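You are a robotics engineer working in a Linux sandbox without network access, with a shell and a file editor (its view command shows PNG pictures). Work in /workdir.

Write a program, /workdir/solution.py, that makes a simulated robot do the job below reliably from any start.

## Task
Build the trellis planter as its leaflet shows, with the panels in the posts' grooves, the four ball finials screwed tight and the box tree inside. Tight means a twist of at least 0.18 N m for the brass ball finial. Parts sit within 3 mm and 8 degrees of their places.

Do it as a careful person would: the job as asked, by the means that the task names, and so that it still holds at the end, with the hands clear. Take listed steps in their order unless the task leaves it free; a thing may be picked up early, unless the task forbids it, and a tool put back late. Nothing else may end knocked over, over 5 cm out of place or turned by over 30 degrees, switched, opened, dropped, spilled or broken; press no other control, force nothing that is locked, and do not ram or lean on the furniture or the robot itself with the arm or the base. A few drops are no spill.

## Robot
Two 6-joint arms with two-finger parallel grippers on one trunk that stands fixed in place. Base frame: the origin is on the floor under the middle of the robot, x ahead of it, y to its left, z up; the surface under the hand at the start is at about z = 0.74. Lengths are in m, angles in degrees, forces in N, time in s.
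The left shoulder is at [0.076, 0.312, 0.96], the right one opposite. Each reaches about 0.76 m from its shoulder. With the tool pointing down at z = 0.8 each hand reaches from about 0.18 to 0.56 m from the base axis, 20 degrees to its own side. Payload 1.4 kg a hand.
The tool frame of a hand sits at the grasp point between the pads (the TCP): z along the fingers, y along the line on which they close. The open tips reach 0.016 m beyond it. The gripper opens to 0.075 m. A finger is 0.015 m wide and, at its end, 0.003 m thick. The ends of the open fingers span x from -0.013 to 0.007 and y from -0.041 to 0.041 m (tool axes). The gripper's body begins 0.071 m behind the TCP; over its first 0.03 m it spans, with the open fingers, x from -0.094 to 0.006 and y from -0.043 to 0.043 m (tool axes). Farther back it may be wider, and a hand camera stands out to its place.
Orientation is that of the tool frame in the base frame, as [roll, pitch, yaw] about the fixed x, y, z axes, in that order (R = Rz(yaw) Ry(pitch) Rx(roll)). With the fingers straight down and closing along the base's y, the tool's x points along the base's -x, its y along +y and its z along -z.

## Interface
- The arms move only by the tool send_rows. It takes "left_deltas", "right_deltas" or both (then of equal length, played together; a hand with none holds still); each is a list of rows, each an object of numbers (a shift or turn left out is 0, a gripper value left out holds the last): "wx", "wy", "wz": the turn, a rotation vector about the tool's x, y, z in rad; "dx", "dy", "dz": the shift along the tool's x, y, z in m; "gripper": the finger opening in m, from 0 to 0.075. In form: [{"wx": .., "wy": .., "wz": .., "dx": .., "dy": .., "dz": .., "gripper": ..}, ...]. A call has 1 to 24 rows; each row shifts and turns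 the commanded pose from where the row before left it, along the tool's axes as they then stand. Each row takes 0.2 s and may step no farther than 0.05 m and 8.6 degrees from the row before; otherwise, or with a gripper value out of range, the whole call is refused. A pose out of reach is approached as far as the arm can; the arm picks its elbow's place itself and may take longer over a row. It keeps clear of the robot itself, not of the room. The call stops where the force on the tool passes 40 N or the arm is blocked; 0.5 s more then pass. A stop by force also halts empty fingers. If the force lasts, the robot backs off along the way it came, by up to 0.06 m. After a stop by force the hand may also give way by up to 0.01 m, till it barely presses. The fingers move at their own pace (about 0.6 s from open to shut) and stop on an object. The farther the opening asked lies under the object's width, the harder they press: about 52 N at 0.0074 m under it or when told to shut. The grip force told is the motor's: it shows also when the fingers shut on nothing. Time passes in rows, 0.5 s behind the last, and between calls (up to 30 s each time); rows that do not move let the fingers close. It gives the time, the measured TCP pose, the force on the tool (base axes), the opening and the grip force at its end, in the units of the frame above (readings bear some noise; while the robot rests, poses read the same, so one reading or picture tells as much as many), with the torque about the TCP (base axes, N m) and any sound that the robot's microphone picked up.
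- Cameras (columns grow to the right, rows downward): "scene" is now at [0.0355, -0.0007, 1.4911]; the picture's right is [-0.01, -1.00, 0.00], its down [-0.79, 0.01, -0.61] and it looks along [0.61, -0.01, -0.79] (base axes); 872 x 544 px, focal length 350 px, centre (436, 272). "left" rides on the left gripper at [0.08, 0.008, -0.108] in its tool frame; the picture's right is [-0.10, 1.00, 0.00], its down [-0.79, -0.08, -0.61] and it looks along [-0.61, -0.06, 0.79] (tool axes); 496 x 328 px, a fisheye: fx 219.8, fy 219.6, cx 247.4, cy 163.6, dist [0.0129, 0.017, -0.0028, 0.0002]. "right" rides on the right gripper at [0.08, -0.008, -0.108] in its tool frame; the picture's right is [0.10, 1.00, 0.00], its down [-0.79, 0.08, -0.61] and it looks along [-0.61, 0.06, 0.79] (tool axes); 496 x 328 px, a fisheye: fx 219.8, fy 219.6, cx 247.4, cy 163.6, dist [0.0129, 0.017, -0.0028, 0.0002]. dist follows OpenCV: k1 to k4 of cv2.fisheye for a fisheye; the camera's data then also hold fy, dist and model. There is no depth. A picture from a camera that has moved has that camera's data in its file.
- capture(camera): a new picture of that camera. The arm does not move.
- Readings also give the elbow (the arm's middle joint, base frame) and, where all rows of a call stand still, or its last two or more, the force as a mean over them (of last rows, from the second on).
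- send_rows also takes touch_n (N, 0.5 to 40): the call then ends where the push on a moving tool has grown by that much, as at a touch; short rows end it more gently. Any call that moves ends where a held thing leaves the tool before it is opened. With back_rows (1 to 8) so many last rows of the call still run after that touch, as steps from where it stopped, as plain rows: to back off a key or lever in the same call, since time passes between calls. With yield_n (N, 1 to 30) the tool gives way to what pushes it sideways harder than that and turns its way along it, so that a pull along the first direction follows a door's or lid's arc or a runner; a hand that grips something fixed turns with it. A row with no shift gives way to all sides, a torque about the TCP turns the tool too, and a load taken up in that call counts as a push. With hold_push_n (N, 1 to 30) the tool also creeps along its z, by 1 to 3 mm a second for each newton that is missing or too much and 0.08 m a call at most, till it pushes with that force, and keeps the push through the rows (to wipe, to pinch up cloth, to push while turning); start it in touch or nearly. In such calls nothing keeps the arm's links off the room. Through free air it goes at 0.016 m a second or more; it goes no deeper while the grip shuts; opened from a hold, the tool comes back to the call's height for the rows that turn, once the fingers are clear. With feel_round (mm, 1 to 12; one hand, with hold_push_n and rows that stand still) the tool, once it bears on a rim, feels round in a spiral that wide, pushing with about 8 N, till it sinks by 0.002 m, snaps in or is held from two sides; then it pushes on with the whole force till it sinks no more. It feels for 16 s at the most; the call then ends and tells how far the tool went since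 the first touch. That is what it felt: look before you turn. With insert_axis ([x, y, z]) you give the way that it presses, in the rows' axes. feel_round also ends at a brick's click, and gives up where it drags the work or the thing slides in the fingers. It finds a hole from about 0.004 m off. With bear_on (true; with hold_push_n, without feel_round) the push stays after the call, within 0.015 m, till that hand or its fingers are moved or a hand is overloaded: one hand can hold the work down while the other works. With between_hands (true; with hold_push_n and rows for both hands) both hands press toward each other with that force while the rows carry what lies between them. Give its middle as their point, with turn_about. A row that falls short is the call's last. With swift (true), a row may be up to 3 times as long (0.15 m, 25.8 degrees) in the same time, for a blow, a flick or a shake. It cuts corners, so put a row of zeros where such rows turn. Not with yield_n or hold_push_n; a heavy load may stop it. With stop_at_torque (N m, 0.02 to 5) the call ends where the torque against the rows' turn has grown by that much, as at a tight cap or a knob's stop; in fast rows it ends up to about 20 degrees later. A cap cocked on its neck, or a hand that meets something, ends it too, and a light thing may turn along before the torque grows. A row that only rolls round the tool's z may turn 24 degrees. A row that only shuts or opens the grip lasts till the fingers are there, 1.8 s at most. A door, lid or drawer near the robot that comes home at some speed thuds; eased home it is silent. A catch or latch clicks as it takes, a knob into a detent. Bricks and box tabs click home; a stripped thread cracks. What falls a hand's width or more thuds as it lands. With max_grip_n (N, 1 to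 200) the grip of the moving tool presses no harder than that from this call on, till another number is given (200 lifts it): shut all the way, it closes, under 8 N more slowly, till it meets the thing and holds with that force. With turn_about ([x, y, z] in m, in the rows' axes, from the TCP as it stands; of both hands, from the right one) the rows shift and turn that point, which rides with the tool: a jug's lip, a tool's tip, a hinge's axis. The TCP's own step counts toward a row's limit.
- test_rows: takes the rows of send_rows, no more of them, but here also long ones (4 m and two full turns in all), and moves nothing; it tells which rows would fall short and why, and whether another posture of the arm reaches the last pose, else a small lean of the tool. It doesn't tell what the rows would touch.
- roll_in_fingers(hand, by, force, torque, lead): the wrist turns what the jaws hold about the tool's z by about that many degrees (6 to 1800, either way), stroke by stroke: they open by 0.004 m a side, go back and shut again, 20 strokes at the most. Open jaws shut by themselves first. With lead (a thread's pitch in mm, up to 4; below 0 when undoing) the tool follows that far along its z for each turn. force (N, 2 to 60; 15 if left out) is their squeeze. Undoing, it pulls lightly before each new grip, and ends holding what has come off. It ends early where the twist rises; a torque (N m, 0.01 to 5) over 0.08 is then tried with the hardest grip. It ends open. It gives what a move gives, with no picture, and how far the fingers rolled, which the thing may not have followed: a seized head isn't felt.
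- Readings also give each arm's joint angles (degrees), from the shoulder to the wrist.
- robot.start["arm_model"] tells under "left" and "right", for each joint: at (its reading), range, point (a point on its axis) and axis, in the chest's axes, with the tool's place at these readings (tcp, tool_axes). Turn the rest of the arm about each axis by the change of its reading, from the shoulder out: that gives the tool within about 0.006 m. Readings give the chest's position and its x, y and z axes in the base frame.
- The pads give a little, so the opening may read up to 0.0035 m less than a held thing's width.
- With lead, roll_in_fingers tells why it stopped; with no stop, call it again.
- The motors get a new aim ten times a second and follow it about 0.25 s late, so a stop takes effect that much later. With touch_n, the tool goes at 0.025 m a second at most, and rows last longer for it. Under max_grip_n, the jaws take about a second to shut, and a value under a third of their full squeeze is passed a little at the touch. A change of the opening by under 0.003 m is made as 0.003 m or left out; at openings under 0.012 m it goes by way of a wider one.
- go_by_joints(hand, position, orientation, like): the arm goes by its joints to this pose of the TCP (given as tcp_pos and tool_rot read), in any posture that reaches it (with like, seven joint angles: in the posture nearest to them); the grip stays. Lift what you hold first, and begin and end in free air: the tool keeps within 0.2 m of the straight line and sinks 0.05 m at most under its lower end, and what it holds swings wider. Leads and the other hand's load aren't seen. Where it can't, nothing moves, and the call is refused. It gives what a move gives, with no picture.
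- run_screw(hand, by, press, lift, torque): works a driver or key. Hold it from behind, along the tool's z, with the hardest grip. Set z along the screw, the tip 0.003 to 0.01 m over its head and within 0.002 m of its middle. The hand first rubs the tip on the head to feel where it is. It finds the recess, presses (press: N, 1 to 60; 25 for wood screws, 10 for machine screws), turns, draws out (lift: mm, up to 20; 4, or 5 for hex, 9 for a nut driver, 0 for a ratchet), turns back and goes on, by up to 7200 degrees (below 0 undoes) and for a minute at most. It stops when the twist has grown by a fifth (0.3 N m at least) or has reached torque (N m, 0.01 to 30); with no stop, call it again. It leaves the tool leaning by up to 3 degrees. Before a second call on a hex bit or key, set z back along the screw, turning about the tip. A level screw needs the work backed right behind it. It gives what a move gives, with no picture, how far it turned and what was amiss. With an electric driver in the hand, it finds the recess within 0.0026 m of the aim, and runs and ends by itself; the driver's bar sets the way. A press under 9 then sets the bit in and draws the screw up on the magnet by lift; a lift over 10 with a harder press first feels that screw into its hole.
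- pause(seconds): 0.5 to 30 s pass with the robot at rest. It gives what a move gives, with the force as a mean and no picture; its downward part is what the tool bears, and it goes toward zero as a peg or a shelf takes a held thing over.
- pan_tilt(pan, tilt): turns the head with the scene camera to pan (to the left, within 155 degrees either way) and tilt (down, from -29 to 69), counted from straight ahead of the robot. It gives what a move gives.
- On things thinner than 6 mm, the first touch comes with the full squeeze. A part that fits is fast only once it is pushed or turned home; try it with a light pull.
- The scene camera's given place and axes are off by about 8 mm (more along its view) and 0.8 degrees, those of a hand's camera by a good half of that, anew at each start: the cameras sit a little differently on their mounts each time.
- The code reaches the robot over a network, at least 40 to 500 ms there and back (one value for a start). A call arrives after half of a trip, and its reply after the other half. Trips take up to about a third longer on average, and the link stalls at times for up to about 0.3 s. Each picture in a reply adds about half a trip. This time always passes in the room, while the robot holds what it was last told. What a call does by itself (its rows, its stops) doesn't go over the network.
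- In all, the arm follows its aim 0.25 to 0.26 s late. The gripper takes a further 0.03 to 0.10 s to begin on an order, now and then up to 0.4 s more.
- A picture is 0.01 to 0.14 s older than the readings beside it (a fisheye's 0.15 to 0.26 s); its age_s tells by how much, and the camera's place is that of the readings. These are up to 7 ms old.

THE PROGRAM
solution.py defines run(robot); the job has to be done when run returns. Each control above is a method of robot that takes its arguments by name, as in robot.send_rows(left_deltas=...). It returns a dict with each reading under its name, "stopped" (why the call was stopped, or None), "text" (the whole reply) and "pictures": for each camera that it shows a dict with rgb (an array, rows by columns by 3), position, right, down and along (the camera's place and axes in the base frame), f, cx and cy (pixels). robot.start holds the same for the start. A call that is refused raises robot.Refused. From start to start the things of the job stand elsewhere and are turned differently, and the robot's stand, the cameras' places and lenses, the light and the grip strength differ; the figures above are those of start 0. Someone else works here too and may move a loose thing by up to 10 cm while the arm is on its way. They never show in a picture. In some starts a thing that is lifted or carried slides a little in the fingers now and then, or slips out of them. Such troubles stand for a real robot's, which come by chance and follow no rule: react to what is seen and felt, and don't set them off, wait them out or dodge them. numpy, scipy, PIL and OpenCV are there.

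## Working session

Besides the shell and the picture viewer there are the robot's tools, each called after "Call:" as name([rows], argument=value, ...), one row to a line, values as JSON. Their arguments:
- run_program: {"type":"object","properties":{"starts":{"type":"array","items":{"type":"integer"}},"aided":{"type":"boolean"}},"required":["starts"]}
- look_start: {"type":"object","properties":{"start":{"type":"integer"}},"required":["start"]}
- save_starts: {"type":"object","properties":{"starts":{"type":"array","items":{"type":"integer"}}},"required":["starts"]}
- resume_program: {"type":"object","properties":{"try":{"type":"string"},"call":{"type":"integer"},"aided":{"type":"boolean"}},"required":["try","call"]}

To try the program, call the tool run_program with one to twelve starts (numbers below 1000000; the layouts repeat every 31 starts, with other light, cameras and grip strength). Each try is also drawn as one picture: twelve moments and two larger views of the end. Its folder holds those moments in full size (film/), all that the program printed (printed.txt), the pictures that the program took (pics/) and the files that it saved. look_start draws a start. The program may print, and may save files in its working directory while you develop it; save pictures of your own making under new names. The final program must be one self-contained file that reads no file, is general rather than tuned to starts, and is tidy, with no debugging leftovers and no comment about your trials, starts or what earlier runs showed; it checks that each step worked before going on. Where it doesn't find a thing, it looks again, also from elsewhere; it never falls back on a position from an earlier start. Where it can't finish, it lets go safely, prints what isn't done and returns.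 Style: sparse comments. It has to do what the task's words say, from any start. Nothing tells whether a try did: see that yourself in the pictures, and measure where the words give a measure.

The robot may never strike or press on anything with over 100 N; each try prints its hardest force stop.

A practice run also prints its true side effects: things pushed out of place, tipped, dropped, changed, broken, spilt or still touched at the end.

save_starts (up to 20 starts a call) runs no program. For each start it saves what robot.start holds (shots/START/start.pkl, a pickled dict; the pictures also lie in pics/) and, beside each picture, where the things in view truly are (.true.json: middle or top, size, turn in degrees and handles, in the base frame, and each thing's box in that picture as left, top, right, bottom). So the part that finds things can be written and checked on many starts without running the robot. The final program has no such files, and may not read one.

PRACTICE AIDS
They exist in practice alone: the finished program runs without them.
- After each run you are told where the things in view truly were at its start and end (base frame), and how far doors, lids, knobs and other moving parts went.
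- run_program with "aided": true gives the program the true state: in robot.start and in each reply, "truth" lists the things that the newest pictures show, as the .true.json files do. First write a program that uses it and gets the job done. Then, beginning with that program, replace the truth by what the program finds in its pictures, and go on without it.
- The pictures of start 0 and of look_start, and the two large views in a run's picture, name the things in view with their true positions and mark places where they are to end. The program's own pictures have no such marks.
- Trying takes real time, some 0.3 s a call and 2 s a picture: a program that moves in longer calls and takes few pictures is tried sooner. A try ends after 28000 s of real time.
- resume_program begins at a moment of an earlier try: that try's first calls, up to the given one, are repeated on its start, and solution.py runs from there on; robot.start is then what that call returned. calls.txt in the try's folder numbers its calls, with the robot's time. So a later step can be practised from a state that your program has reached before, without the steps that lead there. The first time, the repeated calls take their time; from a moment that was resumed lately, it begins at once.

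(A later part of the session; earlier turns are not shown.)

```bash
cd /workdir && ls && ls src dev runs && wc -l src/*.py dev/*.py && cat src/a_geometry.py src/b_shapes.py
```

```text
dev
kin.py
old
pics
runs
shots
solution.py
src
start0
tools.py
v
dev:
cal1.pkl
cal1.py
cal2.py
cal3.py
cal4.pkl
cal4.py
cal5.py
cal6.pkl
cal6.py
cal7.py
collect.py
common.py
dv.py
dv2.py
ed.py
finger.pkl
hooks.py
make.py
shapecal.py
show.py
stair.py
t1.py

runs:
003_start29
004_start0
005_start0
006_start0
007_start0
008_start0
008_start19
008_start22
009_start0
009_start7
010_start0
011_start19
012_start0
012_start19

src:
a_geometry.py
b_shapes.py
c_estimate.py
d_arm.py
f_job.py
g_build.py
  146 src/a_geometry.py
  226 src/b_shapes.py
  329 src/c_estimate.py
  162 src/d_arm.py
  101 src/f_job.py
  181 src/g_build.py
   42 dev/cal1.py
   21 dev/cal2.py
   50 dev/cal3.py
   30 dev/cal4.py
   60 dev/cal5.py
   58 dev/cal6.py
   34 dev/cal7.py
   67 dev/collect.py
   29 dev/common.py
   27 dev/dv.py
   22 dev/dv2.py
    3 dev/ed.py
   83 dev/hooks.py
    8 dev/make.py
   32 dev/shapecal.py
   20 dev/show.py
   29 dev/stair.py
   13 dev/t1.py
 1773 total
"""Builds the trellis planter: posts, panels, top rim, finials and box tree."""
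import itertools

import cv2
import numpy as np
from scipy.linalg import block_diag
from scipy.spatial import ConvexHull
from scipy.spatial.transform import Rotation

MM = 0.001
TABLE = 0.74
UP = np.array([0.0, 0.0, 1.0])


# ---------------------------------------------------------------- poses

def unit(v):
    v = np.asarray(v, float)
    return v / np.maximum(np.linalg.norm(v, axis=-1, keepdims=True), 1e-12)


def wrap(angle, period=360.0):
    return (angle + period / 2) % period - period / 2


def shift(x=0.0, y=0.0, z=0.0):
    T = np.eye(4)
    T[:3, 3] = x, y, z
    return T


def turn(axis, degrees):
    c, s = np.cos(np.radians(degrees)), np.sin(np.radians(degrees))
    i, j = {'x': (1, 2), 'y': (2, 0), 'z': (0, 1)}[axis]
    T = np.eye(4)
    T[i, i], T[i, j], T[j, i], T[j, j] = c, -s, s, c
    return T


def pose_of(rotation, position):
    T = np.eye(4)
    T[:3, :3], T[:3, 3] = rotation, position
    return T


def inv(T):
    return pose_of(T[:3, :3].T, -T[:3, :3].T @ T[:3, 3])


def apply(T, points):
    return np.asarray(points, float) @ T[:3, :3].T + T[:3, 3]


def step_pose(step):
    return pose_of(Rotation.from_rotvec(step[3:]).as_matrix(), step[:3])


def step_between(A, B):
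    """Shift and rotation vector that lead from A to B, in A's axes."""
    D = inv(A) @ B
    return np.r_[D[:3, 3], Rotation.from_matrix(D[:3, :3]).as_rotvec()]


def apart(A, B):
    step = step_between(A, B)
    return np.linalg.norm(step[:3]), np.degrees(np.linalg.norm(step[3:]))


def between(A, B, share):
    return A @ step_pose(step_between(A, B) * share)


def standing(x, y, z, yaw=0.0):
    return shift(x, y, z) @ turn('z', yaw)


def yaw_of(T):
    return np.degrees(np.arctan2(T[1, 0] - T[0, 1], T[0, 0] + T[1, 1]))


def tilt_of(T):
    return np.degrees(np.arccos(np.clip(T[2, 2], -1, 1)))


def pointing(yaw=0.0, lean=0.0, side=0.0):
    """Tool axes: fingers down, then leant so that they point out along yaw."""
    return turn('z', yaw) @ turn('y', -lean) @ turn('x', side) @ turn('y', 180)


# ---------------------------------------------------------------- arm kinematics

SIGN = {'left': 1.0, 'right': -1.0}
JOINT_LOW = np.array([-148.0, -88, 2, -88, 2, -118])
JOINT_HIGH = np.array([173.0, 118, 175, 88, 178, 118])
UPPER_ARM, FOREARM, WRIST_LINK = 0.264, np.array([0.245, 0.0, 0.06]), 0.074
WRIST_TO_TCP = np.array([0.044, 0.0, 0.1663])


def shoulder(side):
    return np.array([0.06, 0.3 * SIGN[side], 0.96])


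def link_frames(side, q):
    s = SIGN[side]
    frames = [shift(*shoulder(side)) @ turn('z', -s * q[0])]
    for link in (shift(x=0.02) @ turn('y', q[1]),
                 shift(z=UPPER_ARM) @ turn('y', q[2] - 90),
                 shift(*FOREARM) @ turn('y', q[3] - 90),
                 shift(z=-WRIST_LINK) @ turn('x', s * (q[4] - 90)),
                 turn('z', s * q[5]),
                 turn('y', 180) @ shift(*WRIST_TO_TCP)):
        frames.append(frames[-1] @ link)
    return frames


def forward(side, q):
    return link_frames(side, q)[-1]


def joint_twists(side, q, about):
    """Motion of the point `about` and turn of the tool for one radian of each joint."""
    s, columns = SIGN[side], []
    for frame, axis, sign in zip(link_frames(side, q), (2, 1, 1, 1, 0, 2), (-s, 1, 1, 1, s, s)):
        spin = sign * frame[:3, axis]
        columns.append(np.r_[np.cross(spin, about - frame[:3, 3]), spin])
    return np.array(columns).T


def inverse(side, T):
    """Joint angles for a tool pose, and their least distance from a limit (below 0: out of reach)."""
    s = SIGN[side]
    wrist = apply(T, -WRIST_TO_TCP) - shoulder(side)
    swing = np.degrees(np.arctan2(wrist[1], wrist[0]))
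    M = turn('z', -swing) @ T @ turn('y', 180)
    pitch = np.arctan2(M[0, 2], M[2, 2])
    out = np.hypot(wrist[0], wrist[1]) - 0.02 + WRIST_LINK * np.sin(pitch)
    up = wrist[2] + WRIST_LINK * np.cos(pitch)
    fore = np.linalg.norm(FOREARM)
    cos_bend = (out ** 2 + up ** 2 - UPPER_ARM ** 2 - fore ** 2) / (2 * UPPER_ARM * fore)
    bend = np.arccos(np.clip(cos_bend, -1, 1))
    q2 = np.arctan2(out, up) - np.arctan2(fore * np.sin(bend), UPPER_ARM + fore * np.cos(bend))
    q3 = bend + np.arctan2(FOREARM[2], FOREARM[0])
    q = np.degrees([-s * np.radians(swing), q2, q3, pitch - q2 - q3 + np.pi,
                    np.pi / 2 - s * np.arcsin(np.clip(M[1, 2], -1, 1)), s * np.arctan2(M[1, 0], M[1, 1])])
    stretch = np.degrees(bend) / 2 if cos_bend < 1 else 100 * (1 - cos_bend)
    return q, min((q - JOINT_LOW).min(), (JOINT_HIGH - q).min(), stretch)


# ---------------------------------------------------------------- shapes

class Shape:
    """A part's edges as sample points and its bulk as convex solids. Given in mm, kept in m."""

    def __init__(self, spacing=2.5):
        self.spacing = spacing * MM
        self.samples = np.zeros((0, 13))
        self.cones, self.balls, self.solids = [], [], []
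        self.skin = np.zeros((0, 3))

    def edge(self, a, b, face1, face2, weight=1.0):
        a, b = np.array(a) * MM, np.array(b) * MM
        count = max(2, round(np.linalg.norm(b - a) / self.spacing))
        rows = [np.r_[a + f * (b - a), unit(b - a), face1, face2, weight]
                for f in (np.arange(count) + 0.75) / (count + 0.5)]
        self.samples = np.vstack([self.samples, rows])

    def outline(self, corners, z, face, weight=1.0):
        """A level polygon; material lies to the left of its sides."""
        for a, b in zip(corners, np.roll(corners, -1, axis=0)):
            self.edge([*a, z], [*b, z], face, unit([b[1] - a[1], a[0] - b[0], 0]), weight)

    def uprights(self, corners, z0, z1, weight=1.0):
        for a, b, c in zip(np.roll(corners, 1, axis=0), corners, np.roll(corners, -1, axis=0)):
            n1, n2 = unit([b[1] - a[1], a[0] - b[0], 0]), unit([c[1] - b[1], b[0] - c[0], 0])
            if np.cross(n1, n2)[2] > 0:
                self.edge([*b, z0], [*b, z1], n1, n2, weight)

    def circle(self, centre, radius, face, outward=1.0, weight=1.0):
        ways = np.c_[ring(1.0, max(10, round(2 * np.pi * radius * MM / self.spacing)))]
        rows = [np.r_[(np.array(centre) + radius * np.r_[way, 0]) * MM, -way[1], way[0], 0, face, outward * way, 0, weight]
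                for way in ways]
        self.samples = np.vstack([self.samples, rows])

    def cone(self, centre, z0, r0, z1, r1, weight=1.0):
        self.cones.append((np.array(centre) * MM, z0 * MM, r0 * MM, z1 * MM, r1 * MM, weight))

    def ball(self, centre, radius, lowest, weight=1.0):
        self.balls.append((np.array(centre) * MM, radius * MM, lowest * MM, weight))

    def solid(self, corners):
        corners = np.array(corners) * MM
        hull = ConvexHull(corners)
        self.solids.append(np.unique(hull.equations.round(7), axis=0))
        for i, j in {tuple(sorted(pair)) for face in hull.simplices for pair in itertools.combinations(face, 2)}:
            count = int(np.linalg.norm(corners[i] - corners[j]) / (12 * MM)) + 2
            self.skin = np.vstack([self.skin, np.linspace(corners[i], corners[j], count)])
        self.skin = np.unique(self.skin.round(5), axis=0)

    def prism(self, corners, z0, z1, top=None):
        top = corners if top is None else top
        self.solid([[*c, z0] for c in corners] + [[*c, z1] for c in top])

    def edges_from(self, eye):
        """Points, tangents and weights of the edges that face the eye."""
        point, tangent, n1, n2 = (self.samples[:, i:i + 3] for i in (0, 3, 6, 9))
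        sight = unit(eye - point)
        facing = np.maximum((sight * n1).sum(1), (sight * n2).sum(1)) > 0.08
        parts = [np.c_[point, tangent, self.samples[:, 12]][facing]]
        for centre, z0, r0, z1, r1, weight in self.cones:
            count = max(2, round((z1 - z0) / self.spacing))
            f = (np.arange(count) + 0.75) / (count + 0.5)
            slope, off = (r1 - r0) / (z1 - z0), eye[:2] - centre
            cosine = (r0 + slope * (eye[2] - z0)) / np.linalg.norm(off)
            for side in (1, -1) if abs(cosine) < 0.95 else ():
                a = np.arctan2(off[1], off[0]) + side * np.arccos(cosine)
                out = np.array([np.cos(a), np.sin(a), 0])
                point = np.r_[centre, z0] + np.outer(f * (z1 - z0), UP) + np.outer(r0 + f * (r1 - r0), out)
                parts.append(np.c_[point, np.tile(np.r_[unit(UP + slope * out), weight], (count, 1))])
        for centre, radius, lowest, weight in self.balls:
            sight, sine = unit(eye - centre), radius / np.linalg.norm(eye - centre)
            across = unit(np.cross(sight, [0.1, 0.2, 1]))
            ways = ring(1.0, max(24, round(7 * radius / self.spacing))) @ [across, np.cross(sight, across)]
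            point = centre + radius * (sine * sight + np.sqrt(1 - sine ** 2) * ways)
            parts.append(np.c_[point, np.cross(sight, ways), np.full(len(ways), weight)][point[:, 2] > lowest])
        return np.vstack(parts)

    def hides(self, eye, points):
        hidden = np.zeros(len(points), bool)
        for planes in self.solids:
            height = points @ planes[:, :3].T + planes[:, 3]
            rate = planes[:, :3] @ eye + planes[:, 3] - height
            crossing = -height / np.where(np.abs(rate) < 1e-9, 1e-9, rate)
            enter = np.where(rate < -1e-9, crossing, 0).max(1)
            hidden |= np.where(rate < -1e-9, 1, crossing).min(1) > np.maximum(enter, 0)
        return hidden

    def distance(self, points):
        """A lower bound on how far the nearest of the points lies outside."""
        return min(((points @ planes[:, :3].T + planes[:, 3]).max(1).min() for planes in self.solids), default=1.0)


def square(half_x, half_y=None, centre=(0.0, 0.0)):
    half_y = half_x if half_y is None else half_y
    return np.array([[-half_x, -half_y], [half_x, -half_y], [half_x, half_y], [-half_x, half_y]]) + centre


def ring(radius, count=12):
    angles = np.arange(count) * 2 * np.pi / count
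    return radius * np.column_stack([np.cos(angles), np.sin(angles)])


def base_shape():
    shape = Shape(3.0)
    shape.outline(square(75.3), 26, UP)
    shape.outline(square(75.6), 8, -UP, 0.3)
    shape.uprights(square(75.3), 10, 24, 0.3)
    shape.prism(square(74.8), 8.5, 25.5)
    shape.circle([0, 0, 31], 31.9, UP, -1, 0.3)
    for corner in square(56):
        shape.uprights(square(4, centre=corner), 28, 103, 0.5)
        shape.cone(corner, 113, 2.5, 131, 2.5)
        shape.prism(square(3.6, centre=corner), 26, 108)
        shape.prism(ring(2.1, 6) + corner, 108, 133)
    return shape


def post_shape():
    shape, h, g, d = Shape(2.0), 12, 3.8, 7.55
    section = np.array([[-h, -h], [h, -h], [h, -g], [d, -g], [d, g], [h, g],
                        [h, h], [g, h], [g, d], [-g, d], [-g, h], [-h, h]])
    shape.outline(section, 86, UP, 1.5)
    shape.outline(square(4.5)[::-1], 86, UP, 1.5)
    shape.outline(section, 0, -UP, 0.7)
    shape.uprights(section, 1, 85, 0.5)
    shape.prism(square(11.6), 0.4, 85.6)
    return shape


def panel_shape():
    shape = Shape(2.5)
    shape.outline(square(47.5, 3), 85, UP)
    shape.outline(square(47.5, 3), 0, -UP, 0.5)
    shape.uprights(square(47.5, 3), 1, 84, 0.5)
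    shape.prism(square(47.1, 2.7), 0.4, 84.6)
    return shape


def rack_shape():
    shape = Shape(5.0)
    shape.outline(square(112.5, 125, (0, 75)), 8, UP, 0.3)
    shape.prism(square(112, 124.5, (0, 75)), 0, 7.5)
    shape.prism(square(103, 57, (0, 130)), 7, 26)
    return shape


def rim_shape():
    shape = Shape(3.0)
    shape.outline(square(71), 10, UP)
    shape.outline(square(71), 0, -UP, 0.5)
    shape.uprights(square(71), 1, 9, 0.5)
    shape.outline(square(44)[::-1], 10, UP)
    for corner in square(56):
        shape.circle([*corner, 10], 3.5, UP, -1)
    for quarter in range(4):
        shape.prism(square(70.6, 13.1, (0, 57.5)) @ turn('z', 90 * quarter)[:2, :2], 0.4, 9.6)
    return shape


def rest_shape():
    shape = Shape()
    shape.prism(square(75, 60), 0, 16)
    return shape


def finial_shape():
    shape = Shape(2.0)
    shape.ball([0, 0, BALL_HEIGHT / MM], 12.5, 9)
    shape.solid([[*c, z] for z, r in ((0.5, 7), (14, 10), (20.5, 12), (27, 10), (32, 3)) for c in ring(r, 8)])
    return shape


def tree_shape():
    shape = Shape(3.0)
    shape.cone([0, 0], 3, 28.2, 58, 35.5)
    shape.circle([0, 0, 0], 28, -UP, 1, 0.5)
    shape.circle([0, 0, 72], 39, UP)
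    shape.cone([0, 0], 80, 3.5, 135, 3.5, 0.5)
    shape.ball([0, 0, CROWN_HEIGHT / MM], 26, 146, 0.3)
    shape.prism(ring(27.5), 0.5, 71, ring(37))
    shape.solid([[*c, CROWN_HEIGHT / MM + z] for z, r in ((-23, 8), (-12, 21), (12, 21), (23, 8)) for c in ring(r, 8)])
    return shape


def finger_shapes(mirror):
    """One finger, from its pad's plane outward: the edges that the hand's camera sees, and its bulk."""
    outer = np.array([[5.82, 3.24, 14], [6.26, 4.36, 6], [5.73, 6.41, -4], [7.16, 8.08, -16],
                      [6.34, 15.08, -30], [6.45, 19.87, -42]])
    inner = np.array([[-6.53, 0.21, 14], [-14.38, 0.1, 5], [-26.04, 0.71, -8], [-45.76, 2.1, -30]])
    tip = np.array([[5.82, 0.6, 15.85], [5.82, 2.85, 15.85]])
    flip, toward_camera = np.array([1, mirror, 1]), unit([0.6, 0, -0.8])
    edges, bulk = Shape(1.8), Shape()
    for line in (outer, inner, tip):
        for a, b in zip(line * flip, line[1:] * flip):
            edges.edge(a, b, toward_camera, toward_camera, 2.0 if line is tip else 1.0)
    for z0, z1 in ((17, -16), (-16, -72)):
        corners = []
        for z in (z0, z1):
            back = np.interp(z, [-72, -30, -8, 17], [-85, -47, -27.5, -6])
            thick = np.interp(z, [-72, -16, 17], [36, 10, 4.5])
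            corners += [[x, y, z] for x in (8, back) for y in (-1, thick if x > 0 else 0.8 * thick)]
        bulk.solid(np.array(corners) * flip)
    return edges, bulk


def hand_shape():
    shape = Shape()
    shape.prism(square(52, 68, (-43, 0)), -110, -67)
    shape.prism(ring(36, 8) + [-44, 0], -200, -110)
    return shape


def camera_shape():
    shape = Shape()
    shape.prism(square(18), -34, 2)
    return shape


SLAB_TOP, POST_TOP, RIM_TOP, STUD_TOP = 26 * MM, 112 * MM, 122 * MM, 133 * MM
POST_LENGTH, PANEL_HEIGHT, ROD_OFFSET = 86 * MM, 85 * MM, 56 * MM
BALL_HEIGHT, CROWN_HEIGHT = 20.5 * MM, 168 * MM
SHAPES = {'base': base_shape(), 'post': post_shape(), 'panel': panel_shape(), 'rack': rack_shape(),
          'rim': rim_shape(), 'rest': rest_shape(), 'finial': finial_shape(), 'tree': tree_shape()}
```

```bash
cd /workdir && cat src/c_estimate.py src/d_arm.py
```

```text
# ---------------------------------------------------------------- pictures

class View:
    """A picture and the frame of the camera that took it."""

    def __init__(self, picture, camera):
        self.camera = camera
        self.rgb = picture['rgb'].astype(np.float32)
        self.focal = np.array([picture['f'], picture.get('fy', picture['f'])])
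        self.centre = np.array([picture['cx'], picture['cy']]) - 0.5
        self.dist = picture.get('dist')
        self.maps = {}
        self.usable = np.zeros(self.rgb.shape[:2], np.uint8)
        self.usable[4:-4, 4:-4] = 1
        if self.dist is not None:
            rows, cols = np.indices(self.usable.shape)
            self.usable[np.hypot(cols - self.centre[0], rows - self.centre[1]) > 1.09 * self.focal[0]] = 0

    def bend(self, theta):
        k, t2 = self.dist, theta ** 2
        return theta * (1 + t2 * (k[0] + t2 * (k[1] + t2 * (k[2] + t2 * k[3]))))

    def lens(self, points):
        """Pixels of points given in the camera's frame."""
        if self.dist is None:
            return points[..., :2] / np.maximum(points[..., 2:], 1e-3) * self.focal + self.centre
        r = np.maximum(np.hypot(points[..., 0], points[..., 1]), 1e-9)
        scale = self.bend(np.minimum(np.arctan2(r, points[..., 2]), 1.6)) / r
        return points[..., :2] * scale[..., None] * self.focal + self.centre

    def pixels(self, points):
        return self.lens(apply(inv(self.camera.pose), points))

    def look_up(self, image, pixels):
        height, width = image.shape[:2]
        cols = np.clip(pixels[..., 0] + 0.5, 0, width - 1).astype(int)
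        rows = np.clip(pixels[..., 1] + 0.5, 0, height - 1).astype(int)
        return image[rows, cols]

    def sample(self, image, pixels):
        flat = pixels.reshape(len(pixels), -1, 2).astype(np.float32)
        values = cv2.remap(image, flat, None, cv2.INTER_CUBIC, borderMode=cv2.BORDER_REPLICATE)
        return values.reshape(pixels.shape[:-1] + image.shape[2:])

    def edge_maps(self, blur):
        """How clearly the picture has an edge, for each of eight directions of its normal."""
        if blur not in self.maps:
            smooth = cv2.GaussianBlur(self.rgb, (0, 0), 0.8)
            gx, gy = cv2.Sobel(smooth, -1, 1, 0, scale=1 / 8), cv2.Sobel(smooth, -1, 0, 1, scale=1 / 8)
            xx, xy, yy = (gx * gx).sum(2), (gx * gy).sum(2), (gy * gy).sum(2)
            clear = self.usable / (xx + yy + 8.0 ** 2) / 0.6
            layers = []
            for a in np.arange(8) * np.pi / 4:
                layer = np.maximum((xx - yy) * np.cos(a) + 2 * xy * np.sin(a) - 0.4 * (xx + yy), 0) * clear
                layer = cv2.GaussianBlur(layer.astype(np.float32), (0, 0), blur)
                layers.append(layer - 0.7 * cv2.GaussianBlur(layer, (0, 0), 3 * blur + 3))
            self.maps[blur] = np.stack(layers, -1)
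        return self.maps[blur]

    def edge_scores(self, points, tangents, weights, moves, blur):
        """Mean edge evidence for the points under each of several rigid moves."""
        maps, scores = self.edge_maps(blur), []
        to_camera = (inv(self.camera.pose) @ moves).astype(np.float32)
        both = np.vstack([points, points + MM * tangents]).astype(np.float32)
        for part in np.array_split(to_camera, len(moves) * len(points) // 200000 + 1):
            uv = self.lens(both @ part[:, :3, :3].transpose(0, 2, 1) + part[:, None, :3, 3])
            uv, along = uv[:, :len(points)], uv[:, len(points):] - uv[:, :len(points)]
            layer = np.rint(np.arctan2(along[..., 0], -along[..., 1]) * 8 / np.pi).astype(int) % 8
            cols = np.clip(uv[..., 0] + 0.5, 0, maps.shape[1] - 1).astype(int)
            rows = np.clip(uv[..., 1] + 0.5, 0, maps.shape[0] - 1).astype(int)
            scores.append(maps[rows, cols, layer] @ weights / weights.sum())
        return np.concatenate(scores)


def camera_pose(picture):
    axes = np.column_stack([picture['right'], picture['down'], picture['along']])
    return pose_of(Rotation.from_matrix(axes).as_matrix(), picture['position'])


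class Edges:
    """The edge samples of one body that a view should show."""

    def __init__(self, view, body, screens):
        self.view, self.body = view, body
        pose, eye = body.pose, view.camera.at
        rows = body.shape.edges_from(apply(inv(pose), eye))
        world, tangents = apply(pose, rows[:, :3]), rows[:, 3:6] @ pose[:3, :3].T
        uv = view.pixels(world)
        along = (view.pixels(world + 1e-4 * tangents) - uv) / 1e-4
        keep = view.look_up(view.usable, uv) > 0
        for screen in {body, *screens}:
            to_screen = inv(screen.pose)
            keep[keep] = ~screen.shape.hides(apply(to_screen, eye), apply(to_screen, world[keep]))
        density = np.clip(np.linalg.norm(along, axis=1) * body.shape.spacing / 2.5, 0.1, 1.3)
        self.points, self.tangents, self.uv = rows[keep, :3], tangents[keep], uv[keep]
        self.normal, self.weight = unit(along[keep, ::-1] * [1, -1]), (rows[:, 6] * density)[keep]
        self.found, self.strength = self.uv.copy(), np.zeros(len(self.uv))

    def world(self):
        return apply(self.body.pose, self.points)

    def measure(self, reach):
        """Finds, across each sample, the likeliest edge of the picture."""
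        if not len(self.uv):
            return self
        s = np.arange(-np.ceil(reach) - 1.5, np.ceil(reach) + 1.6, 0.5)
        tangent = self.normal[:, ::-1] * [1, -1]
        grid = (self.uv[:, None, None] + s[None, :, None, None] * self.normal[:, None, None]
                + np.array([-1.2, 0, 1.2])[None, None, :, None] * tangent[:, None, None])
        profile = self.view.sample(self.view.rgb, grid).mean(2)
        slope = np.linalg.norm(profile[:, 3:] + profile[:, 2:-1] - profile[:, 1:-2] - profile[:, :-3], axis=2) / 2
        s = (s[1:-2] + s[2:-1]) / 2
        before, peak, after = slope[:, :-2], slope[:, 1:-1], slope[:, 2:]
        offset = s[1:-1] + 0.25 * (before - after) / np.minimum(before - 2 * peak + after, -1e-6)
        strength = peak ** 2 / (peak ** 2 + FAINT_EDGE ** 2) * ((peak >= before) & (peak > after))
        score = strength * np.sqrt(peak) * np.exp(-(offset / reach) ** 2 * 1.5) * (np.abs(offset) < reach + 0.5)
        best = np.arange(len(score)), score.argmax(1)
        self.strength = strength[best] * (score[best] > 0)
        self.found = self.uv + self.normal * np.where(self.strength > 0, offset[best], 0)[:, None]
        return self

    def misses(self):
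        return ((self.found - self.view.pixels(self.world())) * self.normal).sum(1)

    def slopes(self, about):
        """How far each sample moves across its edge for a shift of the body and a turn about a point."""
        world = self.world()
        uv = self.view.pixels(world + 1e-5 * np.eye(4, 3, -1)[:, None])
        slope = ((uv[1:] - uv[0]) * self.normal).sum(2).T / 1e-5
        return np.c_[slope, np.cross(world - about, slope)]

    def hits(self):
        return float((self.weight * self.strength * (np.abs(self.misses()) < 1.0)).sum())


FAINT_EDGE, EDGE_NOISE = 8.0, 1.2


# ---------------------------------------------------------------- estimating poses

def doubt(shifts, turns):
    """Standard deviations of a pose, from mm and degrees."""
    return np.r_[np.broadcast_to(shifts, 3) * MM, np.radians(np.broadcast_to(turns, 3))]


class Frame:
    """A pose on a parent frame. Its errors are a shift and a turn about `pivot`, in its own axes."""

    def __init__(self, parent, local, shape=None, pivot=(0.0, 0.0, 0.0)):
        self.parent, self.local, self.shape, self.pivot = parent, local, shape, shift(*pivot)

    @property
    def pose(self):
        return self.local if self.parent is None else self.parent.pose @ self.local

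    @property
    def at(self):
        return self.pose[:3, 3]

    def move(self, step):
        self.local = self.local @ self.pivot @ step_pose(step) @ inv(self.pivot)

    def twists(self, about):
        frame = self.pose @ self.pivot
        axes = frame[:3, :3]
        return np.block([[axes, np.cross(axes.T, about - frame[:3, 3]).T], [np.zeros((3, 3)), axes]])


class JointErrors(Frame):
    """The tool's frame; its errors are those of the arm's joint readings, in degrees."""

    def __init__(self, parent, arm):
        super().__init__(parent, np.zeros(6))
        self.arm = arm

    @property
    def pose(self):
        return self.arm.pose

    def move(self, step):
        self.local = self.local + step

    def twists(self, about):
        return joint_twists(self.arm.side, self.arm.joints, about) * np.pi / 180


class Estimate:
    """A Kalman filter over all uncertain frames, fed by the edges that the pictures show."""

    def __init__(self):
        self.slots, self.cov = {}, np.zeros((0, 0))
        self.random = np.random.default_rng(0)

    def forget(self, frame, spread, keep=0.0):
        """Sets how uncertain a frame is; `keep` is the share of its old error that stays."""
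        if frame not in self.slots:
            self.slots[frame] = slice(len(self.cov), len(self.cov) + 6)
            self.cov = block_diag(self.cov, np.zeros((6, 6)))
        slot = self.slots[frame]
        self.cov[slot] *= np.reshape(keep, (-1, 1))
        self.cov[:, slot] *= keep
        self.cov[slot, slot] += np.diag(np.square(spread))
        return frame

    def loosen(self, frame, spread):
        self.forget(frame, spread, 1.0)

    def twists(self, frame, about):
        result = np.zeros((6, len(self.cov)))
        while frame is not None:
            if frame in self.slots:
                result[:, self.slots[frame]] = frame.twists(about)
            frame = frame.parent
        return result

    def relative(self, body, other, about):
        return self.twists(body, about) - self.twists(other, about)

    def move(self, step):
        for frame, slot in self.slots.items():
            if step[slot].any():
                frame.move(step[slot])

    def state(self):
        return [frame.local for frame in self.slots], self.cov.copy()

    def restore(self, state):
        for frame, local in zip(self.slots, state[0]):
            frame.local = local
        self.cov = state[1].copy()

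    def candidates(self, view, bodies, screens, count=3):
        """The likeliest places of the bodies, taken as one, each as a move in the world."""
        sets = [Edges(view, body, screens) for body in bodies]
        points, tangents = np.vstack([e.world() for e in sets]), np.vstack([e.tangents for e in sets])
        weights = np.concatenate([e.weight for e in sets])
        if weights.sum() < LEAST_EDGE:
            return []
        some = self.random.permutation(len(points))[:160]
        points, tangents, weights, centre = points[some], tangents[some], weights[some], points.mean(0)
        relative = self.relative(bodies[0], view.camera, centre)
        root = np.linalg.cholesky(relative @ self.cov @ relative.T + 1e-13 * np.eye(6))
        flow = (view.pixels(points + 1e-3 * (root[:3].T[:, None] + np.cross(root[3:].T[:, None], points - centre)))
                - view.pixels(points)).reshape(6, -1) / 1e-3
        power, axes = np.linalg.eigh(flow @ flow.T / len(points))
        size = np.sqrt(np.maximum(power, 1e-6))
        if size.max() < 0.6:
            return [np.eye(4)]

        def moves(draws):
            twists = draws @ (root @ axes).T
            result = np.tile(np.eye(4), (len(draws), 1, 1))
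            result[:, :3, :3] = Rotation.from_rotvec(twists[:, 3:]).as_matrix()
            result[:, :3, 3] = centre + twists[:, :3] - result[:, :3, :3] @ centre
            return result

        def ranked(draws, blur):
            scores = view.edge_scores(points, tangents, weights, moves(draws), blur)
            return draws[np.argsort(0.001 * (draws ** 2).sum(1) - scores)]

        blur = 1.3 if np.prod(1 + 2.5 * size) < 15000 else 2.6
        total = int(np.clip(np.prod(1 + 3.2 * size / blur), 300, 25000))
        draws = ranked(self.random.normal(0, 1.4, (total, 6)) * (size > 0.3), blur)
        for stride in (blur, 0.8):
            seeds = distinct(draws, size, 2.0, 16)
            near = self.random.normal(0, 1, (80, 1, 6)) * np.minimum(0.6 * stride / size, 0.7)
            draws = ranked(np.vstack([seeds, (seeds + near).reshape(-1, 6)]), 1.3)
        return moves(distinct(draws, size, 3.0, count))

    def displace(self, view, body, move):
        """Makes the least change of the unknowns that moves the body so against the camera."""
        wanted, total = inv(view.camera.pose) @ move @ body.pose, np.zeros(len(self.cov))
        for _ in range(2):
            goal, pose = view.camera.pose @ wanted, body.pose
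            twist = np.r_[goal[:3, 3] - pose[:3, 3], Rotation.from_matrix(goal[:3, :3] @ pose[:3, :3].T).as_rotvec()]
            relative = self.relative(body, view.camera, pose[:3, 3])
            spread = relative @ self.cov @ relative.T + np.diag(doubt(0.2, 0.1) ** 2)
            step = self.cov @ relative.T @ np.linalg.solve(spread, twist)
            self.move(step)
            total += step
        return total

    def fit(self, view, bodies, screens, change):
        """Lays the bodies' edges on the picture's. Returns the share of edges that the picture confirms."""
        identity = np.eye(len(self.cov))
        for reach in (3.0, 2.0, 1.4, 1.4):
            sets = [Edges(view, body, screens).measure(reach) for body in bodies]
            for scale in (0.5 * reach, 0.3 * reach):
                information, pull = np.zeros_like(self.cov), np.zeros(len(self.cov))
                for edges in sets:
                    about, miss = edges.body.at, edges.misses()
                    relative, slopes = self.relative(edges.body, view.camera, about), edges.slopes(about)
                    weight = edges.weight * edges.strength / (1 + (miss / scale) ** 2) / EDGE_NOISE ** 2
                    information += relative.T @ (slopes.T * weight) @ slopes @ relative
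                    pull += relative.T @ (slopes.T @ (weight * miss))
                system = identity + self.cov @ information
                wanted = np.linalg.solve(system, self.cov @ (pull + information @ change))
                self.move(wanted - change)
                change = wanted
        cov = np.linalg.solve(system, self.cov)
        self.cov = (cov + cov.T) / 2
        return sum(e.hits() for e in sets) / (sum(e.weight.sum() for e in sets) + 2.0)

    def find(self, view, bodies, screens, least=0.4):
        """Looks for the bodies near where they are expected, and keeps what it learns if they are there."""
        before = self.state()
        best, found = 0.0, before
        for move in self.candidates(view, bodies, screens):
            agreement = self.fit(view, bodies, screens, self.displace(view, bodies[0], move))
            if agreement > best + 0.01:
                best, found = agreement, self.state()
            self.restore(before)
        if best >= least:
            self.restore(found)
        return best


LEAST_EDGE = 8.0


def distinct(draws, scale, gap, count):
    """The first draws that lie at least `gap` apart."""
    chosen, draws = [], draws[:3000]
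    while len(draws) and len(chosen) < count:
        chosen.append(draws[0])
        draws = draws[np.linalg.norm((draws - draws[0]) * scale, axis=1) > gap]
    return np.array(chosen)


# ---------------------------------------------------------------- arms

class Trouble(Exception):
    """A step could not be done."""


FRICTION = np.array([0.35, 1.1, 1.1, 0.88, 0.68, 0.6])
BACKLASH = np.array([0.13, 0.08, 0.08, 0.05, 0.05, 0.1])
JOINT_DOUBT = np.array([1.0, 1.2, 1.4, 1.6, 1.4, 2.0])
JOINT_PLAY = np.array([0.08, 0.12, 0.15, 0.2, 0.15, 0.2])
ROW_KEYS = ('dx', 'dy', 'dz', 'wx', 'wy', 'wz')
FULL_OPENING = 75 * MM


def read_pose(reply, side):
    rotation = Rotation.from_euler('xyz', reply[side + '_tool_rot'], degrees=True)
    return pose_of(rotation.as_matrix(), reply[side + '_tcp_pos'])


class Arm:
    """One arm, moved in true poses: it allows for the joints' errors, friction and sag."""

    def __init__(self, robot, side, estimate):
        self.robot, self.side, self.estimate = robot, side, estimate
        self.errors = estimate.forget(JointErrors(None, self), JOINT_DOUBT)
        self.tool = estimate.forget(JointErrors(self.errors, self), JOINT_PLAY)
        mount = inv(read_pose(robot.start, side)) @ camera_pose(robot.start['pictures'][side])
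        self.camera = estimate.forget(Frame(self.tool, mount), doubt((3.5, 3.5, 5.5), 0.4))
        shapes = [finger_shapes(mirror) for mirror in (1, -1)]
        self.outlines = [Frame(self.tool, np.eye(4), edges) for edges, _ in shapes]
        self.fingers = [Frame(self.tool, np.eye(4), bulk) for _, bulk in shapes]
        self.bulk = [*self.fingers, Frame(self.tool, np.eye(4), hand_shape())]
        self.housing = Frame(self.tool, mount, camera_shape())
        self.reading = inverse(side, read_pose(robot.start, side))[0]
        self.slack, self.sag, self.friction = np.zeros(6), np.zeros(6), FRICTION.copy()
        self.command, self.held = None, None
        self.take(robot.start)

    @property
    def joints(self):
        return self.reading + self.slack + self.errors.local + self.tool.local

    @property
    def pose(self):
        return forward(self.side, self.joints)

    def margin(self, pose):
        return inverse(self.side, pose)[1]

    def take(self, reply, through=()):
        """Takes in a reply's readings; `through` are the readings passed on the way."""
        way = np.diff([self.reading, *through, inverse(self.side, read_pose(reply, self.side))[0]], axis=0)
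        for step in way:
            self.slack = np.clip(self.slack - step, -BACKLASH, BACKLASH)
        self.reading = self.reading + way.sum(0)
        keep = np.exp(-np.abs(way).sum() / 60)
        self.tool.local = self.tool.local * keep
        self.estimate.forget(self.tool, JOINT_PLAY * np.sqrt(1 - keep ** 2), keep)
        self.estimate.loosen(self.errors, np.full(6, 0.04 * np.sqrt(1 - keep ** 2)))
        self.gap = reply[self.side + '_finger_gap']
        for finger, mirror in zip(self.outlines + self.fingers, (1, -1, 1, -1)):
            finger.local = shift(y=mirror * self.gap / 2)

    def resync(self):
        """Sets the commanded pose, which a stop leaves unknown, to where the arm is."""
        pose = forward(self.side, self.reading + self.sag)
        position = pose[:3, 3].round(4)
        angles = Rotation.from_matrix(pose[:3, :3]).as_euler('xyz', degrees=True).round(1)
        self.take(self.robot.go_by_joints(hand=self.side, position=position.tolist(), orientation=angles.tolist()))
        self.command = pose_of(Rotation.from_euler('xyz', angles, degrees=True).as_matrix(), position)

    def send(self, aims, opening=None, through=()):
        """Plays one row for each joint aim. Returns whether all of them ran."""
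        if self.command is None:
            self.resync()
        rows = []
        for aim in aims:
            goal = forward(self.side, aim)
            distance, angle = apart(self.command, goal)
            for left in range(int(max(distance / 0.048, angle / 8.3)) + 1, 0, -1):
                step = (step_between(self.command, goal) / left).round(4)
                self.command = self.command @ step_pose(step)
                rows.append(dict(zip(ROW_KEYS, step.tolist())))
        if opening is not None:
            rows[0]['gripper'] = opening
        for first in range(0, len(rows), 24):
            reply = self.robot.send_rows(**{self.side + '_deltas': rows[first:first + 24]})
            if reply['stopped'] or cut_short(reply):
                self.take(reply)
                self.resync()
                return False
        self.take(reply, through)
        return True

    def follow(self, path, opening=None, free=True, relax=True):
        """Moves through true joint angles, one row each. In free air it learns from where it ends."""
        path = np.vstack([self.joints, path]) - self.errors.local - self.tool.local
        speed = np.diff(path, axis=0)
        pace = np.abs(speed).max(1, keepdims=True)
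        way = np.clip(speed / (pace + 1e-6) * pace.sum() / 0.1, -1, 1)
        readings = path[1:] + way * BACKLASH - (1 - np.abs(way)) * self.slack
        aims = list(readings + way * self.friction + self.sag)
        aims += [aims[-1]] * 2 + [readings[-1] + self.sag] * relax
        done = self.send(aims, opening, readings[:-3])
        moving = np.abs(speed[-8:].sum(0)) > 0.8
        if done and free:
            error = np.clip(readings[-1] - self.reading, -1.5, 1.5) * moving
            self.friction = np.clip(self.friction + 0.12 * error * way[-1], 0.6 * FRICTION, 1.5 * FRICTION)
            self.sag += 0.3 * error
        return done

    def line(self, *poses, speed=0.02, **options):
        """Moves along straight lines; `speed` is the longest row."""
        path, start = [], self.pose
        for goal in poses:
            distance, angle = apart(start, goal)
            path += [between(start, goal, share) for share in eased(max(distance / speed, angle / (250 * speed)))]
            start = goal
        solved = [inverse(self.side, pose) for pose in path]
        if min(margin for _, margin in solved) < min(0.0, self.margin(self.pose)):
            raise Trouble('a pose is out of reach')
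        return self.follow([q for q, _ in solved], **options)

    def swing(self, goal, **options):
        """Moves straight in joint space."""
        start, (end, margin) = self.joints, inverse(self.side, goal)
        if margin < 0:
            raise Trouble('a pose is out of reach')
        distance, angle = apart(self.pose, goal)
        rows = max(distance / 0.03, angle / 6.5, np.abs(end - start).max() / 7)
        return self.follow([start + share * (end - start) for share in eased(rows)], **options)

    def haul(self, poses):
        """Pulls a load along the table, leading it by as much as it trails."""
        unloaded = self.sag.copy()
        for pose in poses:
            self.line(pose, speed=0.01, free=False, relax=False)
            self.sag += np.clip(0.8 * (inverse(self.side, pose)[0] - self.joints), -5, 5)
        self.sag = unloaded
        self.relax()

    def relax(self):
        """Stops pressing on whatever the hand touches."""
        return self.send([self.reading + self.sag])

    def grip(self, opening, force=200):
        rows = {self.side + '_deltas': [{'gripper': float(opening)}]}
        self.take(self.robot.send_rows(max_grip_n=force, **rows))


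def eased(rows):
    """Shares of a move, row by row, that start and end gently; `rows` is its length at full speed."""
    steps = np.r_[0.35, 0.7, np.ones(int(np.ceil(max(rows - 2.2, 0)))), 0.7, 0.35, 0.15]
    if rows < 1:
        steps = np.ones(int(4 + 3 * rows))
    return np.cumsum(steps) / steps.sum()


def cut_short(reply):
    return 'commanded pose' in reply['text']
```

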